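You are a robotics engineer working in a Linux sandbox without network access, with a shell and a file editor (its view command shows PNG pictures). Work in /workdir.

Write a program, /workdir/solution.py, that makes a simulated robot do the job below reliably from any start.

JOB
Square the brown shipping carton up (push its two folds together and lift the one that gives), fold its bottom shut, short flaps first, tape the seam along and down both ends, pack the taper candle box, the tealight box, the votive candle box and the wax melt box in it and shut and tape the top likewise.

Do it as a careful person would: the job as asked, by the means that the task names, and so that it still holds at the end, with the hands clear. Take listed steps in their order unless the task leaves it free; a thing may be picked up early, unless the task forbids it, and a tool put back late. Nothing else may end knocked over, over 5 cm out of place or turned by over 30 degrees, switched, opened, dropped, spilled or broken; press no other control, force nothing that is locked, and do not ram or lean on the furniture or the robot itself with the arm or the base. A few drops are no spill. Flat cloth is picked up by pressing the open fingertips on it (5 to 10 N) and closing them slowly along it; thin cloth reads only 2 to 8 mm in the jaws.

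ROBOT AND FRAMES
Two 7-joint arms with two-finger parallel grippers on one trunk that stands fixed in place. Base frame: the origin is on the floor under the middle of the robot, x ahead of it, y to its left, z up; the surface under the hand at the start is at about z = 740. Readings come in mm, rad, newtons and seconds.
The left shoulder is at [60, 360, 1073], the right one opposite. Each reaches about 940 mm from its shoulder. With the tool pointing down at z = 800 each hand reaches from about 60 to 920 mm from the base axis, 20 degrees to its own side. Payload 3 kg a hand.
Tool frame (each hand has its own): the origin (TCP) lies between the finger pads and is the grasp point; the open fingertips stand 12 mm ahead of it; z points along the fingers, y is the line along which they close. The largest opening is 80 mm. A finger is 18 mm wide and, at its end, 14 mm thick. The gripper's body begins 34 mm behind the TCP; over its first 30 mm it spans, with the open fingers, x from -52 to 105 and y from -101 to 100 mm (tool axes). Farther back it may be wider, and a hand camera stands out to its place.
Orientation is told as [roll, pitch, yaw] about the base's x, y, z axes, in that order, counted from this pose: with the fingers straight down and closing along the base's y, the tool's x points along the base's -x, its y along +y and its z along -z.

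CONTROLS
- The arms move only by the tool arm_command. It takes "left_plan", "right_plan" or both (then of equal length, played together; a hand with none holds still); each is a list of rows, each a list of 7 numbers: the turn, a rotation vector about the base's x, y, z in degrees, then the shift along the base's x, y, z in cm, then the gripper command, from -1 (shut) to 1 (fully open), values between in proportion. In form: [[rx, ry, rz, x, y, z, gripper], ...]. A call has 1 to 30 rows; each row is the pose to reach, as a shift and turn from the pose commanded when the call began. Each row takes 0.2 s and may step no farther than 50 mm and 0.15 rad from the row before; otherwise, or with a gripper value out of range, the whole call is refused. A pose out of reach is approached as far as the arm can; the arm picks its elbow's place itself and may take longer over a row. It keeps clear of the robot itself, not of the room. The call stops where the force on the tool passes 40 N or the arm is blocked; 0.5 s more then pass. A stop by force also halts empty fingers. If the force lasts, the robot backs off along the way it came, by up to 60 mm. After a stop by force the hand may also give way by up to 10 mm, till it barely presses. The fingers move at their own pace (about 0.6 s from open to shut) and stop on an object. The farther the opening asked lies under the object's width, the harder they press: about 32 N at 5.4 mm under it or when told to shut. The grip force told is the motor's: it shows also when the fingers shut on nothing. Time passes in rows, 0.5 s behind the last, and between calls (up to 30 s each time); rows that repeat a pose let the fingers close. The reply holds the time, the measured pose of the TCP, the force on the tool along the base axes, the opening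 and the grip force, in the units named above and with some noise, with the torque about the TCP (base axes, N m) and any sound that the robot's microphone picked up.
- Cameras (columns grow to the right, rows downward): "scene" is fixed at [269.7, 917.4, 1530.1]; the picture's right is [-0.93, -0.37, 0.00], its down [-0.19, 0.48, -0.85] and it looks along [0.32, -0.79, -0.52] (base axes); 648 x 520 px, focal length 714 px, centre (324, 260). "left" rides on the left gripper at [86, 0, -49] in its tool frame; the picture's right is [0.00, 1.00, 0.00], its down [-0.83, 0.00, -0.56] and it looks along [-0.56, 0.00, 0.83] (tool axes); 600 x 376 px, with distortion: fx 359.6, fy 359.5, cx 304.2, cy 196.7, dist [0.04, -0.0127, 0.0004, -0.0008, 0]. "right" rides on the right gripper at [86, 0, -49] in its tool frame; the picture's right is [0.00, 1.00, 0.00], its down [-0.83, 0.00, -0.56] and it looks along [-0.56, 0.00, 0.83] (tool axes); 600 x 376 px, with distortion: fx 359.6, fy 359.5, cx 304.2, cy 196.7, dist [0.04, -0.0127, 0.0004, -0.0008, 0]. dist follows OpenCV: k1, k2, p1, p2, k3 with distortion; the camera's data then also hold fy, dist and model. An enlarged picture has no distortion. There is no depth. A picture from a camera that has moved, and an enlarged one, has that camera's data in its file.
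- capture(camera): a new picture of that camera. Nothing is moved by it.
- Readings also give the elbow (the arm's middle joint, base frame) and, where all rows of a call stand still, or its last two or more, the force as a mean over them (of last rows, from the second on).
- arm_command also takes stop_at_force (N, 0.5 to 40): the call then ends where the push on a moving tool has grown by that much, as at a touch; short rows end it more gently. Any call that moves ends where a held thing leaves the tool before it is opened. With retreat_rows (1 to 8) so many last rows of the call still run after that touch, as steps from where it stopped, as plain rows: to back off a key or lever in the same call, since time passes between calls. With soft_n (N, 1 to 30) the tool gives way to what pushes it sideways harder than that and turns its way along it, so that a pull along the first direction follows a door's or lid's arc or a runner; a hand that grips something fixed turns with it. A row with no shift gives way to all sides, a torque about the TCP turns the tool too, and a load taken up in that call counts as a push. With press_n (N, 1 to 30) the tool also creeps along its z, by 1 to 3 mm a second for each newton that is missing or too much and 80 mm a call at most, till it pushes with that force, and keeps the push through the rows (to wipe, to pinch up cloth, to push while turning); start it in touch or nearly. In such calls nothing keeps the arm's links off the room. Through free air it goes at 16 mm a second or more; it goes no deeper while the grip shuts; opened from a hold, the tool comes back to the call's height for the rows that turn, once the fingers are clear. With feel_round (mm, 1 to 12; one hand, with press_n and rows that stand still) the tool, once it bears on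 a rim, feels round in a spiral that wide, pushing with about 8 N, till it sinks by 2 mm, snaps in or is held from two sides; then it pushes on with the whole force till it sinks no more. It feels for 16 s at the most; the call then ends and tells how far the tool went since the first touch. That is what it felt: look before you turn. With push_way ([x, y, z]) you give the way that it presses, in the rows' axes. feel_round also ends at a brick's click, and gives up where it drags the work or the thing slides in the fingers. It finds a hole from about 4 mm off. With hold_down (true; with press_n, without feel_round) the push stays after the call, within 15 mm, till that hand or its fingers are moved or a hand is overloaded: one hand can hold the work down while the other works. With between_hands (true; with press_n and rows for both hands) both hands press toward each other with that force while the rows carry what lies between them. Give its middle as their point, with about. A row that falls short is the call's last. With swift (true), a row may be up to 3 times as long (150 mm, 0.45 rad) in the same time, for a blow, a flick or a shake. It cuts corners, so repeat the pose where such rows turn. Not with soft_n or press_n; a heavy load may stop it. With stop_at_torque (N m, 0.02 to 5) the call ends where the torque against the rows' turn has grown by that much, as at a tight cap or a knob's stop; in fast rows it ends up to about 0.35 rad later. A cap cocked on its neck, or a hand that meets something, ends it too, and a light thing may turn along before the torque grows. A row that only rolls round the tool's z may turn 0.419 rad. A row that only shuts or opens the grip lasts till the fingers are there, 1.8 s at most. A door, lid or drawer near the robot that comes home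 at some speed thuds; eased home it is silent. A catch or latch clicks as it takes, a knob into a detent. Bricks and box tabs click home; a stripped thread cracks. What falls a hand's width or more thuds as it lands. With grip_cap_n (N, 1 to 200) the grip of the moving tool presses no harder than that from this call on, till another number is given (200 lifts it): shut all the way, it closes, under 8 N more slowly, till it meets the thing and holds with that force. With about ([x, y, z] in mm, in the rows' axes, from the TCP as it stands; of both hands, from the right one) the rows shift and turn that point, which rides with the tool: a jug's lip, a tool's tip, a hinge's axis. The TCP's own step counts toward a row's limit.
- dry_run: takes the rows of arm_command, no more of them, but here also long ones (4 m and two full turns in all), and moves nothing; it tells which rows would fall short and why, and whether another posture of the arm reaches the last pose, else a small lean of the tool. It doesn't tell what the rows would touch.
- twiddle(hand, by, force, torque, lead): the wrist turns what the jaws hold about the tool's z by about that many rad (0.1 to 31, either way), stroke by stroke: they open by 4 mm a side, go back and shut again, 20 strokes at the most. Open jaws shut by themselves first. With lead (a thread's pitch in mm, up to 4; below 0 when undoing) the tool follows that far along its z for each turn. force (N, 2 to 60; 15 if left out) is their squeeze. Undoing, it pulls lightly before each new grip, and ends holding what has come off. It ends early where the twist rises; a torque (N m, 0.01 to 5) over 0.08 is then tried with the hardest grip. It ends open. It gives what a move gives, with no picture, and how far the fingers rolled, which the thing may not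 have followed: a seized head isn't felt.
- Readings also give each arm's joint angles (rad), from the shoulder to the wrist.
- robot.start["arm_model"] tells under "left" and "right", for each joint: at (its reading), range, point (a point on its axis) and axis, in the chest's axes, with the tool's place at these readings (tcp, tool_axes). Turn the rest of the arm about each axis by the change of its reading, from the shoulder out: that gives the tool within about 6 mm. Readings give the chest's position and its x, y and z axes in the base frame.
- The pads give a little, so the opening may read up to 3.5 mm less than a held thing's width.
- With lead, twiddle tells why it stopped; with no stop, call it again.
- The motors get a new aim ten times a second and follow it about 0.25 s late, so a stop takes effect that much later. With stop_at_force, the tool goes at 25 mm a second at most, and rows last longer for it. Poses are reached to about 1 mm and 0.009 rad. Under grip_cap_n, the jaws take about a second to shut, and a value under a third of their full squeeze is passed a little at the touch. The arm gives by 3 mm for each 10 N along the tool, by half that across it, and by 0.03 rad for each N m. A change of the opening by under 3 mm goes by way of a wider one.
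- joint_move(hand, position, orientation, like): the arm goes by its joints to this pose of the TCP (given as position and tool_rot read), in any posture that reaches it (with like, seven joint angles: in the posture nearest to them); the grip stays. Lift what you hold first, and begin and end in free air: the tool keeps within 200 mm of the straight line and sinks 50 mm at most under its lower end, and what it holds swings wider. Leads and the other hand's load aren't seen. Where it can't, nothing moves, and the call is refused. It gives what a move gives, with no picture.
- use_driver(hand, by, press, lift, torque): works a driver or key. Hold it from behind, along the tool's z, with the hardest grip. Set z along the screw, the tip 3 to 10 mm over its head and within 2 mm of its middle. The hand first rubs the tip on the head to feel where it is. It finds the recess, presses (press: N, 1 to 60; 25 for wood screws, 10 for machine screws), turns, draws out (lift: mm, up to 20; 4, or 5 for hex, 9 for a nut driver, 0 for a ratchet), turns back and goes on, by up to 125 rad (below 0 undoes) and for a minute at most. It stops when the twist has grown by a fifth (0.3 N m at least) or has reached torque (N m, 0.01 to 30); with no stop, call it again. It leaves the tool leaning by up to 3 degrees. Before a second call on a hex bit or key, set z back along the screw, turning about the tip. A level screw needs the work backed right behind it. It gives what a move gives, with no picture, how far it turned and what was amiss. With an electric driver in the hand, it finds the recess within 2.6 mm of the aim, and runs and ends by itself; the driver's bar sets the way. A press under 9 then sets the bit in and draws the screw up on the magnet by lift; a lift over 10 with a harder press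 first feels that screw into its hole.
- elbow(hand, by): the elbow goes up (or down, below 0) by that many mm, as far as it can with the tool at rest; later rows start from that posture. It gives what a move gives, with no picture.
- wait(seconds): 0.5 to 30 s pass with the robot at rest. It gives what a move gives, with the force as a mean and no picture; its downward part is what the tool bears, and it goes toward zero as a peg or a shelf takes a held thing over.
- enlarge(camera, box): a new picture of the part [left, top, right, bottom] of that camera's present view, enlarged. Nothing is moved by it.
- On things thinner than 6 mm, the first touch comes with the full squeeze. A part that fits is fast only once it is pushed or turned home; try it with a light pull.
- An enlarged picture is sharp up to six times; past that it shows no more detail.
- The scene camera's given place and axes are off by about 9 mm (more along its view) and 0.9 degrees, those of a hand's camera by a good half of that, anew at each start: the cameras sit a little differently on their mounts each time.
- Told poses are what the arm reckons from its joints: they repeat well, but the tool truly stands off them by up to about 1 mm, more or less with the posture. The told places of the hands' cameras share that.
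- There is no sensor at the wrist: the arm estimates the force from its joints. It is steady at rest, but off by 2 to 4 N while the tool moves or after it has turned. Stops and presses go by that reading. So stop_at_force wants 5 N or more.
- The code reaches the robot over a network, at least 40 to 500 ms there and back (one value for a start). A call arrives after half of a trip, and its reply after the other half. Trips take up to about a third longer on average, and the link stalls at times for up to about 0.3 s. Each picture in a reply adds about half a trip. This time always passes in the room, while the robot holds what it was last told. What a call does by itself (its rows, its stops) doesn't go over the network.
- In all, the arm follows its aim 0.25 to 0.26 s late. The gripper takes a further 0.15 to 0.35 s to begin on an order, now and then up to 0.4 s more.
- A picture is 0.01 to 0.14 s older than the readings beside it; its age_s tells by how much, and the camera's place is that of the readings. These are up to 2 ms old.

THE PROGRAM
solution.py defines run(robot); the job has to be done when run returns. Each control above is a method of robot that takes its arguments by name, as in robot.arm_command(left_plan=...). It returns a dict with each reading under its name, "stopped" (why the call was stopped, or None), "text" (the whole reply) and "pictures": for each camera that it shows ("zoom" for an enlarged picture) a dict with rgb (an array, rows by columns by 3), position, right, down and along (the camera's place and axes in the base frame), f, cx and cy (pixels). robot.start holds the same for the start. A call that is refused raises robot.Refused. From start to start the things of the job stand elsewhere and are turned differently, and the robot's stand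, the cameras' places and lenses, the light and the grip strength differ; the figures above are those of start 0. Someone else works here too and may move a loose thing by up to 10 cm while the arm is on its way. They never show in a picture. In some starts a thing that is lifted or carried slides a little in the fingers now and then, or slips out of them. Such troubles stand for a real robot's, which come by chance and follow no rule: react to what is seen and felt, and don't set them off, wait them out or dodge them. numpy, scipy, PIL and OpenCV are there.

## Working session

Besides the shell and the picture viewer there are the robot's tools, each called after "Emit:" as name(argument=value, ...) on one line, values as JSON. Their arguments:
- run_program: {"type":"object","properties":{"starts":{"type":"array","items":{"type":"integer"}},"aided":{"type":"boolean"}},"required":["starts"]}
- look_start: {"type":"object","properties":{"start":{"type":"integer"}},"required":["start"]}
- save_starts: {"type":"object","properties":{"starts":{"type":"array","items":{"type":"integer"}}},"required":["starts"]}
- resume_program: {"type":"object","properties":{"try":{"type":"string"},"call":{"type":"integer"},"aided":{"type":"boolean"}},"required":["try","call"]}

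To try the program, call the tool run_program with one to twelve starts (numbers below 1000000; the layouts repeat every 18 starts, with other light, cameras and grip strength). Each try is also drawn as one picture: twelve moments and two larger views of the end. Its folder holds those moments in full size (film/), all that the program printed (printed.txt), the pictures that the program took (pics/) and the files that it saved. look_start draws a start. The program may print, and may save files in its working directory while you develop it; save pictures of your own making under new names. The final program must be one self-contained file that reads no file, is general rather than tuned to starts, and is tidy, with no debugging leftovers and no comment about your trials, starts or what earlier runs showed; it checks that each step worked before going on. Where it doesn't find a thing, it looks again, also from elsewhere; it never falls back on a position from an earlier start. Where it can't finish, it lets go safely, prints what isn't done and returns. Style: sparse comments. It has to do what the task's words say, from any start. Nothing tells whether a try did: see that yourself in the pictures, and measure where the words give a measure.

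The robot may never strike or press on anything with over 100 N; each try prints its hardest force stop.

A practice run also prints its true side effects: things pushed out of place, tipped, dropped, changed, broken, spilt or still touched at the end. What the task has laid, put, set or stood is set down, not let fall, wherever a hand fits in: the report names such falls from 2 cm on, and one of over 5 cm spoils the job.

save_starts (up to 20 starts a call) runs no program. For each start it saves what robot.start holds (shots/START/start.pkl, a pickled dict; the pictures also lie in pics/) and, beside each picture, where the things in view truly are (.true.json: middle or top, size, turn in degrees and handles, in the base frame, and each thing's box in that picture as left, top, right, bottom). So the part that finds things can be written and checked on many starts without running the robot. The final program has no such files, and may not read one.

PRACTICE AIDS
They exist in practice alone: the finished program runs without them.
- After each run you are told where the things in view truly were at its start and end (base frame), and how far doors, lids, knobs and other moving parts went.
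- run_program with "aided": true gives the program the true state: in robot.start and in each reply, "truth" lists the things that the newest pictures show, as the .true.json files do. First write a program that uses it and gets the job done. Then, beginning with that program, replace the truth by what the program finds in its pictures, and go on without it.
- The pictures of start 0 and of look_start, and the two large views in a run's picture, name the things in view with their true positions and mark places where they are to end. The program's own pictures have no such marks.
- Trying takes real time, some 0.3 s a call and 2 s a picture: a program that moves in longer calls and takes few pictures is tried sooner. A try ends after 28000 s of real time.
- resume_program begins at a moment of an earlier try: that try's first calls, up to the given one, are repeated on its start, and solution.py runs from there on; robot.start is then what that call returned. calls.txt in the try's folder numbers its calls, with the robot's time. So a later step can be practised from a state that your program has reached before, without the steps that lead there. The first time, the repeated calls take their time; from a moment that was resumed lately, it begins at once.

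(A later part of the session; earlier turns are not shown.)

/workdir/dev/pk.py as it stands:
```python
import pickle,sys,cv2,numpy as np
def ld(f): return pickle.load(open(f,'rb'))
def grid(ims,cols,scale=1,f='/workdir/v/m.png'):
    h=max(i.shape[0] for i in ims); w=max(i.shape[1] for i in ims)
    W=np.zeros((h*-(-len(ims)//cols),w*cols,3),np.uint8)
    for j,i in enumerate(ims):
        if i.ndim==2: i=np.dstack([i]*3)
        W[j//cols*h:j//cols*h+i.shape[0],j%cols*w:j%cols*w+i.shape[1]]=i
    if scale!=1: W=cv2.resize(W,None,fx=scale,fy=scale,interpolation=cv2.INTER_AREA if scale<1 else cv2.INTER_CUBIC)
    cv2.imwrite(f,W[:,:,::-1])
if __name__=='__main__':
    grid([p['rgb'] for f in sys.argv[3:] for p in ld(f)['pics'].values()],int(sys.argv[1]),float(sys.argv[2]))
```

```bash
cd /workdir && for s in 127 132 134 137 139 140 144; do echo "== $s"; grep -E "DROP|FAILED|drops|fit_fallen.*\] [0-9.]+ \[|== (draw|tip_gun|hang_gun)|SHORT|thud" runs/070_start$s/dbg.txt | cut -c1-190 | awk '!s[substr($0,index($0," "))]++' | head -24; done
```

```text
== 127
0 drops {4: 50, 11: 41, 10: 4}
204 DROP at [686.8 477.9 954.4] 31.0
206 FAILED Failed('dev drop') ['shut:1175', 'tape:1343']
235 fit_fallen_gun [704.5 286.9 126.5 792.8 -21.2 -90.1] 0.84 [727.0, 258.0, 789.0] 126.0 90
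235 == draw t 526
279 fit_fallen_gun [712.  268.6 126.2 792.8 -21.5 -90.4] 0.85 [734.0, 239.0, 789.0] 126.0 90
287 fit_fallen_gun [711.8 268.5 125.8 793.1 -21.2 -90.4] 0.86 [734.0, 239.0, 789.0] 126.0 90
287 == draw t 652
331 fit_fallen_gun [ 687.3  308.5  113.5  797.9   21.9 -102.3] 0.56 [695.0, 275.0, 817.0] 115.0 90
331 FAILED OutOfReach('the tape gun is out of reach') ['shut:1175', 'tape:1323', 'fetch_gun:1397', 'slide_gun:1466']
356 fit_fallen_gun [ 695.9  297.9  112.6  783.2   30.4 -102. ] 0.63 [695.0, 275.0, 817.0] 115.0 90
356 == hang_gun t 817
365 FAILED Failed('stopped in row 30 (left hand): the force on the tool passed its limit at 40 N (the readings are from after the stop); the commanded pose is now the measured one') ['shut:1
418 fit_fallen_gun [545.7 792.2  83.8 749.5  -5.7 -71.6] 0.66 [559.0, 758.0, 789.0] 80.0 90
433 FAILED Failed('the tape gun was not found') ['shut:1175', 'tape:1323', 'fetch_gun:1391', 'fallen_gun:843']
== 132
0 drops {4: 39, 11: 42, 7: 6, 10: 4}
188 DROP at [686.9 478.6 904.3] 28.4
190 FAILED Failed('dev drop') ['shut:1175', 'tape:1343']
219 fit_fallen_gun [674.5 464.6  24.1 721.8  39.2 -27.5] 0.42 [706.0, 485.0, 769.0] -155.0 0
235 fit_fallen_gun [ 677.1  459.6 -154.5  769.    -0.1    0.7] 0.86 [706.0, 485.0, 769.0] -155.0 0
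235 == hang_gun t 439
270 fit_fallen_gun [530.2 453.5 -99.7 768.9   0.    0.3] 0.87 [527.0, 492.0, 769.0] -100.0 0
300 FAILED Failed('stopped in row 22 (left hand): the held thing left the tool; the commanded pose is now the measured one') ['shut:1175', 'tape:1343']
330 fit_fallen_gun [675.8 305.  -83.1 769.8  -0.3   0.1] 0.87 [663.0, 341.0, 769.0] -83.0 0
502 DROP at [ 542.  -288.3  886. ] 48.0
503 !! heard: thud
504 FAILED Failed('dev drop') ['pack:1705', '<genexpr>:1705', 'lower_in:1690', 'travel:301', 'rise:317']
641 DROP at [ 525.7 -423.   811.7] 52.0
687 !! heard: thud stopped in row 4 (right hand): the held thing left the tool; the commanded pose is now the measured one
687 FAILED Failed('stopped in row 4 (right hand): the held thing left the tool; the commanded pose is now the measured one') ['pack:1705', '<genexpr>:1705', 'lower_in:1690', 'travel:308']
770 FAILED Failed('stopped in row 30 (right hand): the force on the tool passed its limit at 40 N (the readings are from after the stop); the commanded pose is now the measured one') ['shut:
771 !! right SHORT: row 1 (row 1: the arm would meet the other arm; short by 12.0 mm and 0.0 rad)
794 FAILED Failed('stopped in row 30 (right hand): the force on the tool passed its limit at 42 N (the readings are from after the stop); the commanded pose is now the measured one') ['shut:
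795 !! right SHORT: row 1 (row 1: the arm would meet the other arm; short by 13.0 mm and 0.0 rad)
818 FAILED Failed('stopped in row 30 (right hand): the force on the tool passed its limit at 41 N (the readings are from after the stop); the commanded pose is now the measured one') ['shut:
966 DROP at [686.9 478.1 928.9] 29.2
== 134
0 drops {4: 30, 11: 34, 9: 10}
185 DROP at [686.8 477.8 854.1] 23.8
187 FAILED Failed('dev drop') ['shut:1175', 'tape:1343']
215 fit_fallen_gun [ 653.7  451.1 -110.9  769.4    0.2    0.2] 0.85 [657.0, 488.0, 769.0] -111.0 0
215 == hang_gun t 451
250 fit_fallen_gun [530.7 455.1 -99.8 769.2  -0.3   0.5] 0.82 [527.0, 493.0, 769.0] -100.0 0
491 DROP at [ 591.7 -313.1 1000. ] 49.8
492 !! heard: thud
493 FAILED Failed('dev drop') ['pack:1705', '<genexpr>:1705', 'lower_in:1690', 'travel:308']
645 DROP at [686.9 478.2 874.6] 24.1
675 fit_fallen_gun [ 690.9  448.6  123.4  697.2   36.4 -157.1] 0.53 [723.0, 454.0, 769.0] -122.0 0
683 fit_fallen_gun [ 677.   428.    96.4  717.    44.1 -175.7] 0.48 [723.0, 454.0, 769.0] -122.0 0
691 fit_fallen_gun [ 712.8  418.3 -121.4  769.1    0.2    0.5] 0.84 [723.0, 454.0, 769.0] -122.0 0
691 == hang_gun t 1452
726 fit_fallen_gun [530.1 434.6 -98.8 774.6  -1.3  -2.3] 0.42 [527.0, 491.0, 769.0] -100.0 0
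734 fit_fallen_gun [530.2 454.4 -99.6 769.4   0.5   0.2] 0.84 [527.0, 491.0, 769.0] -100.0 0
772 !! left SHORT: row 3 (row 3: joint 6 at its end ; short by 8.0 mm and 0.0 rad)
772 FAILED Failed('an arm could not reach') ['shut:1175', 'tape:1347', 'roll:1338']
== 137
0 drops {4: 34, 11: 46, 7: 7}
24 == draw t 57
208 DROP at [686.9 478.5 874.2] 23.9
210 FAILED Failed('dev drop') ['shut:1175', 'tape:1343']
236 fit_fallen_gun [ 683.4  433.1 -142.7  768.5    0.3   -0.1] 0.81 [707.0, 463.0, 769.0] -143.0 0
236 == hang_gun t 457
269 fit_fallen_gun [561.4 453.6 -99.8 768.   -0.    0. ] 0.78 [558.0, 492.0, 769.0] -100.0 0
277 fit_fallen_gun [560.9 453.6 -99.8 769.1  -0.    0.8] 0.84 [558.0, 492.0, 769.0] -100.0 0
447 DROP at [ 569.  -413.6  924. ] 47.7
448 !! heard: thud
449 FAILED Failed('dev drop') ['pack:1705', '<genexpr>:1705', 'lower_in:1690', 'travel:301', 'rise:317']
656 DROP at [686.9 478.1 939.3] 23.6
687 fit_fallen_gun [834.6 518.9  41.5 743.8  23.9 -44.5] 0.49 [778.0, 488.0, 769.0] -180.0 0
695 fit_fallen_gun [ 742.3  477.3 -179.5  768.5   -0.4    0.8] 0.85 [778.0, 488.0, 769.0] -180.0 0
695 == draw t 1352
727 fit_fallen_gun [ 643.4  477.1 -179.7  769.1   -0.1    1. ] 0.81 [680.0, 488.0, 769.0] 180.0 0
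727 == hang_gun t 1409
762 fit_fallen_gun [561.6 452.2 -99.9 769.1  -0.4   1.1] 0.81 [558.0, 491.0, 769.0] -100.0 0
== 139
0 drops {4: 50, 11: 23, 10: 4}
28 == draw t 72
209 DROP at [686.8 477.8 959. ] 25.6
211 FAILED Failed('dev drop') ['shut:1175', 'tape:1343']
238 fit_fallen_gun [725.3 382.4 162.2 792.5 -21.1 -90.6] 0.83 [761.0, 370.0, 789.0] 162.0 90
246 fit_fallen_gun [725.  381.5 162.1 794.  -21.2 -90.6] 0.78 [761.0, 370.0, 789.0] 162.0 90
246 == draw t 490
279 fit_fallen_gun [721.  313.4 156.1 793.8 -21.  -90.4] 0.77 [756.0, 298.0, 789.0] 156.0 90
279 == draw t 547
311 fit_fallen_gun [717.3 244.6 149.4 793.8 -21.1 -90.5] 0.75 [750.0, 225.0, 789.0] 149.0 90
311 == draw t 602
356 fit_fallen_gun [722.6 219.1 137.5 794.  -21.  -91.3] 0.77 [751.0, 193.0, 789.0] 137.0 90
356 == draw t 701
399 fit_fallen_gun [694.3 258.6 128.1 795.3  45.9  72.2] 0.47 [712.0, 229.0, 817.0] 137.0 90
406 fit_fallen_gun [690.3 248.4 135.9 791.9  -9.2 -89.7] 0.58 [712.0, 229.0, 817.0] 137.0 90
406 == tip_gun t 809
408 FAILED Failed("stopped in row 12 (left hand): the force on the tool changed by as much as was asked; the commanded pose now lies on the row's line, as far along as the tool got") ['shut:
434 fit_fallen_gun [735.6 205.7 137.  793.5 -21.2 -89.6] 0.76 [764.0, 179.0, 789.0] 137.0 90
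434 == draw t 858
483 fit_fallen_gun [750.4 192.7 136.3 793.3 -21.  -91.3] 0.74 [777.0, 166.0, 789.0] 136.0 90
483 == draw t 967
534 fit_fallen_gun [763.5 179.8 135.5 793.5 -20.9 -91.5] 0.74 [790.0, 153.0, 789.0] 135.0 90
534 == draw t 1076
586 fit_fallen_gun [731.9 214.2 140.6 790.4  -4.8 -91.5] 0.49 [753.0, 190.0, 817.0] 135.0 90
== 140
0 drops {4: 54, 11: 49, 8: 9}
22 == draw t 54
214 DROP at [686.8 478.  969.1] 25.6
216 FAILED Failed('dev drop') ['shut:1175', 'tape:1343']
247 fit_fallen_gun [664.6 302.7 169.  768.5  -3.1 178.3] 0.75 [699.0, 287.0, 767.0] 169.0 176
255 fit_fallen_gun [664.5 302.6 168.9 768.7  -3.  178.3] 0.76 [699.0, 287.0, 767.0] 169.0 176
255 == hang_gun t 477
293 fit_fallen_gun [529.7 455.1 -99.6 769.4   0.2   0.1] 0.85 [526.0, 493.0, 769.0] -100.0 0
341 !! left SHORT: row 5 (row 5: joint 6 at its end ; short by 8.0 mm and 0.017 rad)
341 FAILED Failed('an arm could not reach') ['shut:1175', 'tape:1350', 'roll:1338']
566 DROP at [ 757.8  -54.7 1000. ] 41.8
567 !! heard: thud
568 FAILED Failed('dev drop') ['pack:1705', '<genexpr>:1705', 'lower_in:1690', 'travel:308']
749 DROP at [686.8 478.  951.7] 25.9
781 fit_fallen_gun [795.9 458.  150.7 769.    0.2   0.2] 0.89 [832.0, 449.0, 769.0] 151.0 0
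789 fit_fallen_gun [795.5 458.1 151.2 769.5  -0.1   0.2] 0.89 [832.0, 449.0, 769.0] 151.0 0
789 == draw t 1481
823 fit_fallen_gun [671.7 458.3 151.4 769.2   0.2   0.2] 0.86 [708.0, 450.0, 769.0] 151.0 0
823 == hang_gun t 1537
858 fit_fallen_gun [531.  451.4 -99.7 768.8  -0.4  -0.1] 0.84 [527.0, 489.0, 769.0] -100.0 0
866 fit_fallen_gun [530.6 451.4 -99.6 769.3  -0.1   0.3] 0.86 [527.0, 489.0, 769.0] -100.0 0
== 144
0 drops {4: 12, 11: 41}
178 DROP at [766.6 355.5 814.3] 23.2
180 FAILED Failed('dev drop') ['shut:1175', 'tape:1343']
208 fit_fallen_gun [775.4 290.2 -94.  769.   -0.9   0.3] 0.85 [769.0, 328.0, 769.0] -94.0 0
208 == hang_gun t 447
241 fit_fallen_gun [561.9 455.8 -82.8 767.4  -0.1   0.2] 0.71 [560.0, 494.0, 769.0] -100.0 0
249 fit_fallen_gun [563.2 455.7 -99.5 768.8   0.2   0.8] 0.86 [560.0, 494.0, 769.0] -100.0 0
583 DROP at [686.8 477.8 913.5] 24.2
614 fit_fallen_gun [621.7 438.5 117.8 816.9  26.8  43.1] 0.55 [713.0, 459.0, 769.0] -159.0 0
621 fit_fallen_gun [ 681.8  437.2 -158.6  769.2   -0.     0.8] 0.86 [713.0, 459.0, 769.0] -159.0 0
621 == hang_gun t 1372
626 FAILED Failed('stopped in row 21 (left hand): the held thing left the tool; the commanded pose is now the measured one') ['shut:1175', 'tape:1323', 'fetch_gun:1399', 'hang_gun:1450', 'tr
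651 fit_fallen_gun [ 864.1  519.8 -169.5  793.7  -21.8  -90.7] 0.68 [900.0, 526.0, 789.0] -171.0 90
659 fit_fallen_gun [ 862.9  518.8 -170.2  792.2  -21.   -90. ] 0.80 [900.0, 526.0, 789.0] -171.0 90
659 == draw t 1452
696 fit_fallen_gun [ 902.8  538.8 -170.9  791.7  -21.2  -89.7] 0.83 [939.0, 544.0, 789.0] -172.0 90
704 fit_fallen_gun [ 901.7  537.5 -170.9  792.6  -20.9  -90.5] 0.80 [939.0, 544.0, 789.0] -172.0 90
704 == draw t 1542
742 fit_fallen_gun [ 921.4  548.  -175.1  791.6  -20.7  -89.4] 0.84 [958.0, 551.0, 789.0] -175.0 90
750 fit_fallen_gun [920.1 546.5 185.5 792.9 -21.  -90.6] 0.80 [958.0, 551.0, 789.0] -175.0 90
750 == draw t 1636
794 fit_fallen_gun [ 998.3  538.3 -171.5  793.   -20.9  -90.6] 0.81 [1036.0, 545.0, 789.0] -172.0 90
794 FAILED OutOfReach('the tape gun is out of reach') ['shut:1175', 'tape:1323', 'fetch_gun:1397', 'slide_gun:1466']
822 fit_fallen_gun [ 998.7  538.3 -171.4  792.8  -20.8  -90.5] 0.82 [1036.0, 545.0, 789.0] -172.0 90
```

```bash
cd /workdir && diff dev/src068/d_job.py src/d_job.py; grep -E "FAILED|fit_fallen|^[0-9]+ C |survey|== " runs/069_start144/dbg.txt | cut -c1-220 | tail -20; ls runs/069_start144 | grep state; cat dev/kin.py
```

```text
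292,298c292,296
<     def gun_swing(self):
<         """The lowest way on which the gun turns from lying over its place to upright beyond the carton."""
<         eyes, blocks = self.eyes, self.blocks(GUN)
<         s = heading(eyes.carton[2])
<         lying = self.gun_lying(self.gun_home, 30)
<         turned = lying[0], rot(Z, azimuth(s) - 120 - self.gun_home[2]) @ lying[1]
<         upright = self.gun_upright(at_height(eyes.carton, TABLE + eyes.rim + 60) + s * 185, s, 30)
---
>     def gun_swing(self, goal):
>         """The lowest way of the gun from over its place to a pose. It is turned over the free side of the table."""
>         blocks = self.blocks(GUN)
>         lying, aside = self.gun_lying(self.gun_home, 30), self.gun_lying(vec(700, 400, -100), 30)
>         turned = aside[0], goal[1]
306,309c304,307
<         way = [raised(self.arms.drawn_in(L, blend(a, b, t))) for a, b, count in ((lying, turned, 5), (turned, upright, 28))
<                for t in np.linspace(0, 1, count)]
<         heights = np.maximum.accumulate([p[2] for p, _ in way[1:] + way[-1:]])
<         return [(at_height(p, z), Q) for (p, Q), z in zip(way, heights)]
---
>         way = [raised(self.arms.drawn_in(L, blend(a, b, t)))
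>                for a, b, count in ((lying, aside, 12), (aside, turned, 25), (turned, goal, 25)) for t in np.linspace(0, 1, count)]
>         heights, index = vec(*(p[2] for p, _ in way)), np.arange(len(way))
>         return [(at_height(p, (heights - 30 * np.maximum(index - i, 0)).max()), Q) for i, (p, Q) in enumerate(way)]
346,349c344
<             (p, Q), way = arms.aim[L], self.gun_swing()
<             way = way[np.argmin([np.linalg.norm(turn_between(Q, pose[1])) for pose in way])::-1]
<             height = max(p[2], way[0][0][2] + np.linalg.norm((way[0][0] - p)[:2]) / 4)
<             arms.go({L: [(at_height(p, height), Q), *way, self.gun_lying(self.gun_home, 30)]}, 25, 6)
---
>             arms.go({L: self.gun_swing(arms.aim[L])[::-1] + [self.gun_lying(self.gun_home, 30)]}, 30, 6)
390c385
<         arms.go({L: self.gun_swing() + [roller(170, 85, 30, 0), roller(*here)]}, 25, 6)
---
>         arms.go({L: self.gun_swing(roller(60, 130, 0, 0)) + [roller(*here)]}, 30, 6)
68 C None [548. -29. -85.  78.   0.   0.   0.   0.] 0.85 254
68 == standing it bottom up t 149
91 C None [498.  99. 180.  89.   0.   0.   0.   0.] 0.84 252
116 C None [541.   5.  25.  91.   0.   0.   0.   0.] 0.38 -19
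116 C 187.0 [519.  49.  27.  87.   1.   0.   0.   0.] 0.79 215
116 == folding and taping the bottom t 244
116 == fold_short_flaps t 244
130 C 187.0 [519.  49.  24.  88.  -1.  65.  -2.  67.] 0.82 260
130 == fold_long_flap t 280
149 C 187.0 [529.  45.  21.  88.  -1.  89.  42.  85.] 0.80 226
149 == fold_long_flap t 332
161 C 187.0 [524.  51.  21.  90.  44.  86.  35.  87.] 0.80 223
161 == tape t 359
180 FAILED Failed('stopped in row 27 (left hand): the held thing left the tool; the commanded pose is now the measured one') ['shut:1173', 'tape:1346']
186 == folding and taping the bottom t 410
194 C 187.0 [524.  51.  21.  90.  45.  86.  35.  89.] 0.80 207
194 == tape t 420
207 fit_fallen_gun [ 868.8 -115.6  180.4  769.3   -4.   180.2] 0.61
215 fit_fallen_gun [ 867.7 -114.8  187.8  769.    -3.2  178.2] 0.71 [906.0, -119.0, 767.0] -172.0 176
215 FAILED OutOfReach('the tape gun is out of reach') ['shut:1173', 'tape:1326', 'fetch_gun:1400', 'slide_gun:1469']
state_0.pkl
state_116.pkl
state_130.pkl
state_149.pkl
state_161.pkl
state_18.pkl
state_186.pkl
state_194.pkl
state_68.pkl
import pickle, numpy as np
exec(open('/workdir/dev/lib0.py').read())
M=pickle.load(open('/workdir/shots/0/start.pkl','rb'))['arm_model']
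def rod(a,t):
    K=np.array([[0,-a[2],a[1]],[a[2],0,-a[0]],[-a[1],a[0],0]]); return np.eye(3)+np.sin(t)*K+(1-np.cos(t))*K@K
def fk(h,q):
    m=M[h]; Q=np.eye(3); t=A(0,0,1073); P=[];AX=[]
    for i in range(7):
        a=unit(m['axis'][i]); p=np.array(m['point'][i]); P.append(Q@p+t); AX.append(Q@a)
        S=rod(a,q[i]-m['at'][i]); t=t+Q@(p-S@p); Q=Q@S
    return Q@np.array(m['tcp'])+t,Q@np.array(m['tool_axes']).T,np.array(P),np.array(AX)
def ik(h,p,Q,q,it=60,mid=0.05):
    q=np.array(q,float); rg=np.array(M[h]['range'])
    for k in range(it):
        t,S,P,AX=fk(h,q); e=np.r_[(p-t)/300,Rot.from_matrix(Q@S.T).as_rotvec()]
        J=np.vstack([np.cross(AX,t-P).T/300,AX.T]); Ji=J.T@np.linalg.inv(J@J.T+1e-3*np.eye(6))
        x=(q-rg.mean(1))/(rg[:,1]-rg[:,0])*2
        dq=Ji@e-(mid if k<it*0.7 else 0)*(np.eye(7)-Ji@J)@(x**5); q=np.clip(q+dq*min(1,0.3/max(1e-9,abs(dq).max())),rg[:,0],rg[:,1])
    return q,np.linalg.norm(e)
```

```bash
cd /workdir && for d in runs/06[2-8]_start* runs/070*; do grep -HE "left the tool|slid|moved|slipped" $d/printed.txt | sed 's/; the commanded.*//; s#runs/##; s#/printed.txt##; s/stopped in//; s/the held thing//' | cut -c1-130; done
```

```text
062_start24:Packing the wax melt box: the wax melt box was moved.
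062_start26:Folding and taping the top:  row 17 (left hand):  left the tool
063_start2:Packing the wax melt box: the wax melt box was moved.
063_start2:Folding and taping the top:  row 14 (left hand):  left the tool
063_start6:Folding and taping the bottom: the carton was moved.
064_start34:Packing the taper candle box: the box slipped out.
064_start34:Folding and taping the top:  row 8 (left hand):  left the tool
064_start35:Folding and taping the bottom:  row 12 (left hand):  left the tool
064_start35:Packing the votive candle box: the box slipped out.
064_start35:Packing the wax melt box: the wax melt box was moved.
064_start40:Folding and taping the bottom:  row 8 (left hand):  left the tool
065_start109:Folding and taping the bottom:  row 5 (left hand):  left the tool
065_start109:Folding and taping the bottom:  row 10 (left hand):  left the tool
065_start109:Packing the taper candle box:  row 6 (right hand):  left the tool
066_start118:Packing the wax melt box:  row 4 (right hand):  left the tool
066_start118:Packing the wax melt box:  row 1 (right hand):  left the tool
066_start119:Folding and taping the top:  row 30 (left hand):  left the tool
066_start122:Packing the tealight box:  row 5 (right hand):  left the tool
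067_start135:Folding and taping the bottom:  row 19 (left hand):  left the tool
067_start137:Packing the taper candle box: the taper candle box was moved.
068_start141:Packing the tealight box:  row 1 (right hand):  left the tool
068_start141:Folding and taping the top:  row 3 (left hand):  left the tool
068_start142:Packing the wax melt box: the wax melt box was moved.
068_start144:Folding and taping the bottom:  row 24 (left hand):  left the tool
068_start145:Packing the tealight box:  row 5 (right hand):  left the tool
068_start150:Folding and taping the top: the tape gun slid in the hand.
068_start151:Packing the wax melt box:  row 6 (right hand):  left the tool
070_start128:Packing the wax melt box: the wax melt box was moved.
070_start132:Folding and taping the bottom:  row 22 (left hand):  left the tool
070_start132:Packing the wax melt box:  row 4 (right hand):  left the tool
070_start144:Folding and taping the top:  row 21 (left hand):  left the tool
```

```bash
cd /workdir && cp dev/src068/d_job.py src/d_job.py; sed -n '/^641 /,/^800 /p' runs/070_start132/dbg.txt | cut -c1-250; ./lg 070 132 762 772 | cut -c1-200
```

```text
641 DROP at [ 525.7 -423.   811.7] 52.0
643 FAILED Failed('dev drop') ['pack:1705', '<genexpr>:1705', 'lower_in:1690', 'travel:301', 'rise:317']
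651 == packing the wax melt box t 1178
660 C 102.7 [475.  18.  18.  91.  -1.  -0.   1.  -0.] 0.77 162
673 found wax melt box [ 524.9 -450.8  -93.1] [-0.1  1.2] -0.1
682 grip 50.8 30.6
687 !! heard: thud stopped in row 4 (right hand): the held thing left the tool; the commanded pose is now the measured one
687 FAILED Failed('stopped in row 4 (right hand): the held thing left the tool; the commanded pose is now the measured one') ['pack:1705', '<genexpr>:1705', 'lower_in:1690', 'travel:308']
694 == packing the wax melt box t 1236
703 C 102.7 [475.  18.  18.  91.  -1.  -0.   0.  -0.] 0.76 156
734 found wax melt box [ 499.7 -209.1  -84.4] [-0.3  1.9] -0.4
740 grip 27.2 31.2
750 set_down [0.1 0.6 0.3]
755 == folding and taping the top t 1320
762 C 102.7 [475.  18.  18.  91.  -0.  -0.   1.  -0.] 0.76 166
762 == fold_short_flaps t 1329
770 !! stopped in row 30 (right hand): the force on the tool passed its limit at 40 N (the readings are from after the stop); the commanded pose is now the m
770 FAILED Failed('stopped in row 30 (right hand): the force on the tool passed its limit at 40 N (the readings are from after the stop); the commanded pose is now the measured one') ['shut:1167', 'fold_short_flaps:1199']
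771 !! right SHORT: row 1 (row 1: the arm would meet the other arm; short by 12.0 mm and 0.0 rad)
777 == folding and taping the top t 1358
786 C 102.7 [477.  19.  18.  91.  -1.  58.   0.  45.] 0.78 201
786 == fold_short_flaps t 1367
794 !! stopped in row 30 (right hand): the force on the tool passed its limit at 42 N (the readings are from after the stop); the commanded pose is now the m
794 FAILED Failed('stopped in row 30 (right hand): the force on the tool passed its limit at 42 N (the readings are from after the stop); the commanded pose is now the measured one') ['shut:1167', 'fold_short_flaps:1199']
795 !! right SHORT: row 1 (row 1: the arm would meet the other arm; short by 13.0 mm and 0.0 rad)
801 == folding and taping the top t 1397
810 C 102.7 [482.  23.  18.  91.  -1.  61.   1.  48.] 0.79 206
810 == fold_short_flaps t 1406
818 !! stopped in row 30 (right hand): the force on the tool passed its limit at 41 N (the readings are from after the stop); the commanded pose is now the m
818 FAILED Failed('stopped in row 30 (right hand): the force on the tool passed its limit at 41 N (the readings are from after the stop); the commanded pose is now the measured one') ['shut:1167', 'fold_short_flaps:1199']
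819 !! right SHORT: row 1 (row 1: the arm would meet the other arm; short by 12.0 mm and 0.0 rad)
825 == folding and taping the top t 1434
834 C 102.7 [485.  24.  18.  91.  -1.  63.   1.  49.] 0.80 227
834 == fold_short_flaps t 1443
851 C 102.7 [488.  24.  18.  91.   1.  64.   0.  51.] 0.79 224
851 == fold_long_flap t 1475
871 C 102.7 [488.   8.  11.  90.  -1.  84.  28.  85.] 0.79 213
871 == fold_long_flap t 1530
883 C 102.7 [490.  -2.   7.  90.   0.  86.  33.  84.] 0.75 195
883 == fold_long_flap t 1553
895 C 102.7 [491. -10.   3.  90.  -0.  86.  35.  84.] 0.77 203
895 == fold_long_flap t 1577
907 C 102.7 [489.   6.   4.  91.  35.  85.  33.  85.] 0.75 179
907 == fold_long_flap t 1601
919 C 102.7 [490.  -4.  -0.  90.  31.  86.  37.  85.] 0.76 182
919 == fold_long_flap t 1625
931 C 102.7 [489.  11.  -0.  90.  38.  85.  33.  85.] 0.73 166
931 == fold_long_flap t 1648
943 C 102.7 [488.   1.  -4.  90.  36.  85.  37.  85.] 0.77 189
943 == tape t 1672
952 found tape gun [701.2 224.1 -75.3] [ 0.1 -0.8] 0.7
958 grip 22.0 31.0
960 held_gun [ 0.5 -0.1  0.  -3.3  1.3 -0.7]
963 held_gun [ 0.6 -0.1  0.  -3.1  1.3 -0.6]
966 DROP at [686.9 478.1 928.9] 29.2
968 FAILED Failed('dev drop') ['shut:1175', 'tape:1343']
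762 l [305 136 1138] [0 -0.07 -0.61] [0.3 -2.6 -1.4] [0.73 -0.78 0.01 2.6 0 1.24 0.13] [-62 467 1356] 80.0
762 r [644 -101 1138] [-0 -0.08 2.54] [0 2.8 -2] [0.85 0.31 -0.53 1.52 0.22 1.4 -2.25] [201 -264 1352] 37.2
763 l [454 279 1080] [0 -0.04 -1.01] [0.9 -2 -5.5] [0.66 -0.52 -0.43 2.52 -0.21 1.07 -0.64] [9 443 1385] 80.0
763 r [495 -73 1080] [0 -0.04 2.13] [-1 0.8 -1.5] [1.01 -0.09 -0.43 2.14 0.01 1.08 -1.56] [113 -340 1395] 79.6
764 l [602 184 1022] [-0 -0.01 -1.41] [0.4 -3.3 -3.9] [0.81 0.13 -0.51 2.06 0.09 0.97 -1.16] [167 307 1377] 80.0
764 r [347 -45 1021] [-0 -0.01 1.74] [0 1.3 -1.3] [1.07 -0.32 -0.24 2.54 -0.08 0.9 -0.84] [66 -389 1398] 79.6
765 l [676 64 976] [-0 0 -1.61] [0.5 -3.7 -7.3] [0.8 0.54 -0.42 1.61 0.24 1.05 -1.3] [243 221 1305] 80.0
765 r [273 -30 975] [-0 0 1.54] [0.6 0.2 -1.1] [1.09 -0.33 -0.1 2.69 -0.04 0.78 -0.51] [56 -385 1399] 79.6
766 r [273 -30 976] [-0 0 1.54] [0.8 0.4 -1.2] [1.09 -0.33 -0.1 2.69 -0.04 0.78 -0.51] [56 -385 1399] 79.6
769 l [671 63 908] [0 0 -1.61] [0.3 -4.3 -4.1] [0.8 0.62 -0.41 1.67 0.29 0.92 -1.33] [254 207 1286] 80.0
769 r [278 -28 908] [-0 0 1.54] [-0.8 2 -0.5] [1.08 -0.14 -0.1 2.73 -0.03 0.56 -0.53] [84 -332 1397] 79.6
770 l [587 34 838] [-0.01 0.01 -1.61] [1 -3.1 -3.1] [0.48 0.55 0.08 1.94 -0.07 0.67 -1.01] [266 246 1300] 80.0
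770 r [363 2 855] [-0.06 -0.01 1.53] [-2.2 3 5.1] [1.1 0.18 -0.21 2.52 -0 0.4 -0.63] [137 -247 1369] 79.2
771 r [363 1 859] [-0.04 -0.01 1.53] [-1.3 2 1.2] [1.09 0.17 -0.2 2.52 0.01 0.42 -0.65] [136 -250 1371] 79.2
772 l [588 34 1019] [-0 0 -1.61] [1.8 -4.3 -7.5] [0.45 0.27 0.11 1.85 -0.04 1.03 -1.03] [203 281 1356] 80.0
```

```bash
cd /workdir && ls runs/070_start132/look_7[3-9]* && python3 dev/pk.py 3 0.8 runs/070_start132/look_75* runs/070_start132/look_762* runs/070_start132/look_786* 
```

```text
runs/070_start132/look_731_find.pkl
runs/070_start132/look_734_find.pkl
runs/070_start132/look_738_confirm.pkl
runs/070_start132/look_747_confirm.pkl
runs/070_start132/look_755_in_carton.pkl
runs/070_start132/look_761_see_carton.pkl
runs/070_start132/look_768_confirm.pkl
runs/070_start132/look_786_see_carton.pkl
runs/070_start132/look_792_confirm.pklTraceback (most recent call last):
  File "/workdir/dev/pk.py", line 12, in <module>
    grid([p['rgb'] for f in sys.argv[3:] for p in ld(f)['pics'].values()],int(sys.argv[1]),float(sys.argv[2]))
                                                  ~~^^^
  File "/workdir/dev/pk.py", line 2, in ld
    def ld(f): return pickle.load(open(f,'rb'))
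                                  ~~~~^^^^^^^^
FileNotFoundError: [Errno 2] No such file or directory: 'runs/070_start132/look_762*'
```

View /workdir/v/m.png

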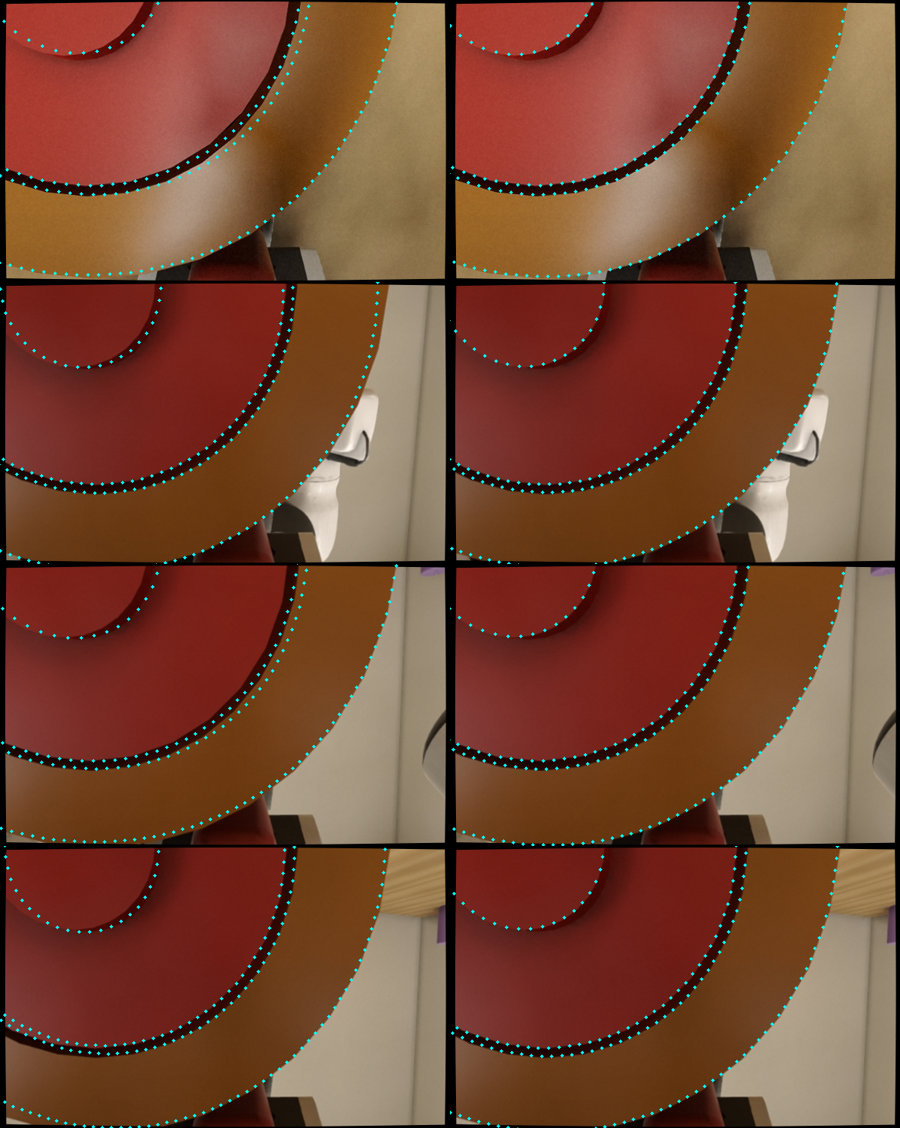

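```bash
cd /workdir && python3 dev/pk.py 3 0.7 runs/070_start132/look_755* runs/070_start132/look_761* runs/070_start132/look_786* 
```

```text
(no output)
```

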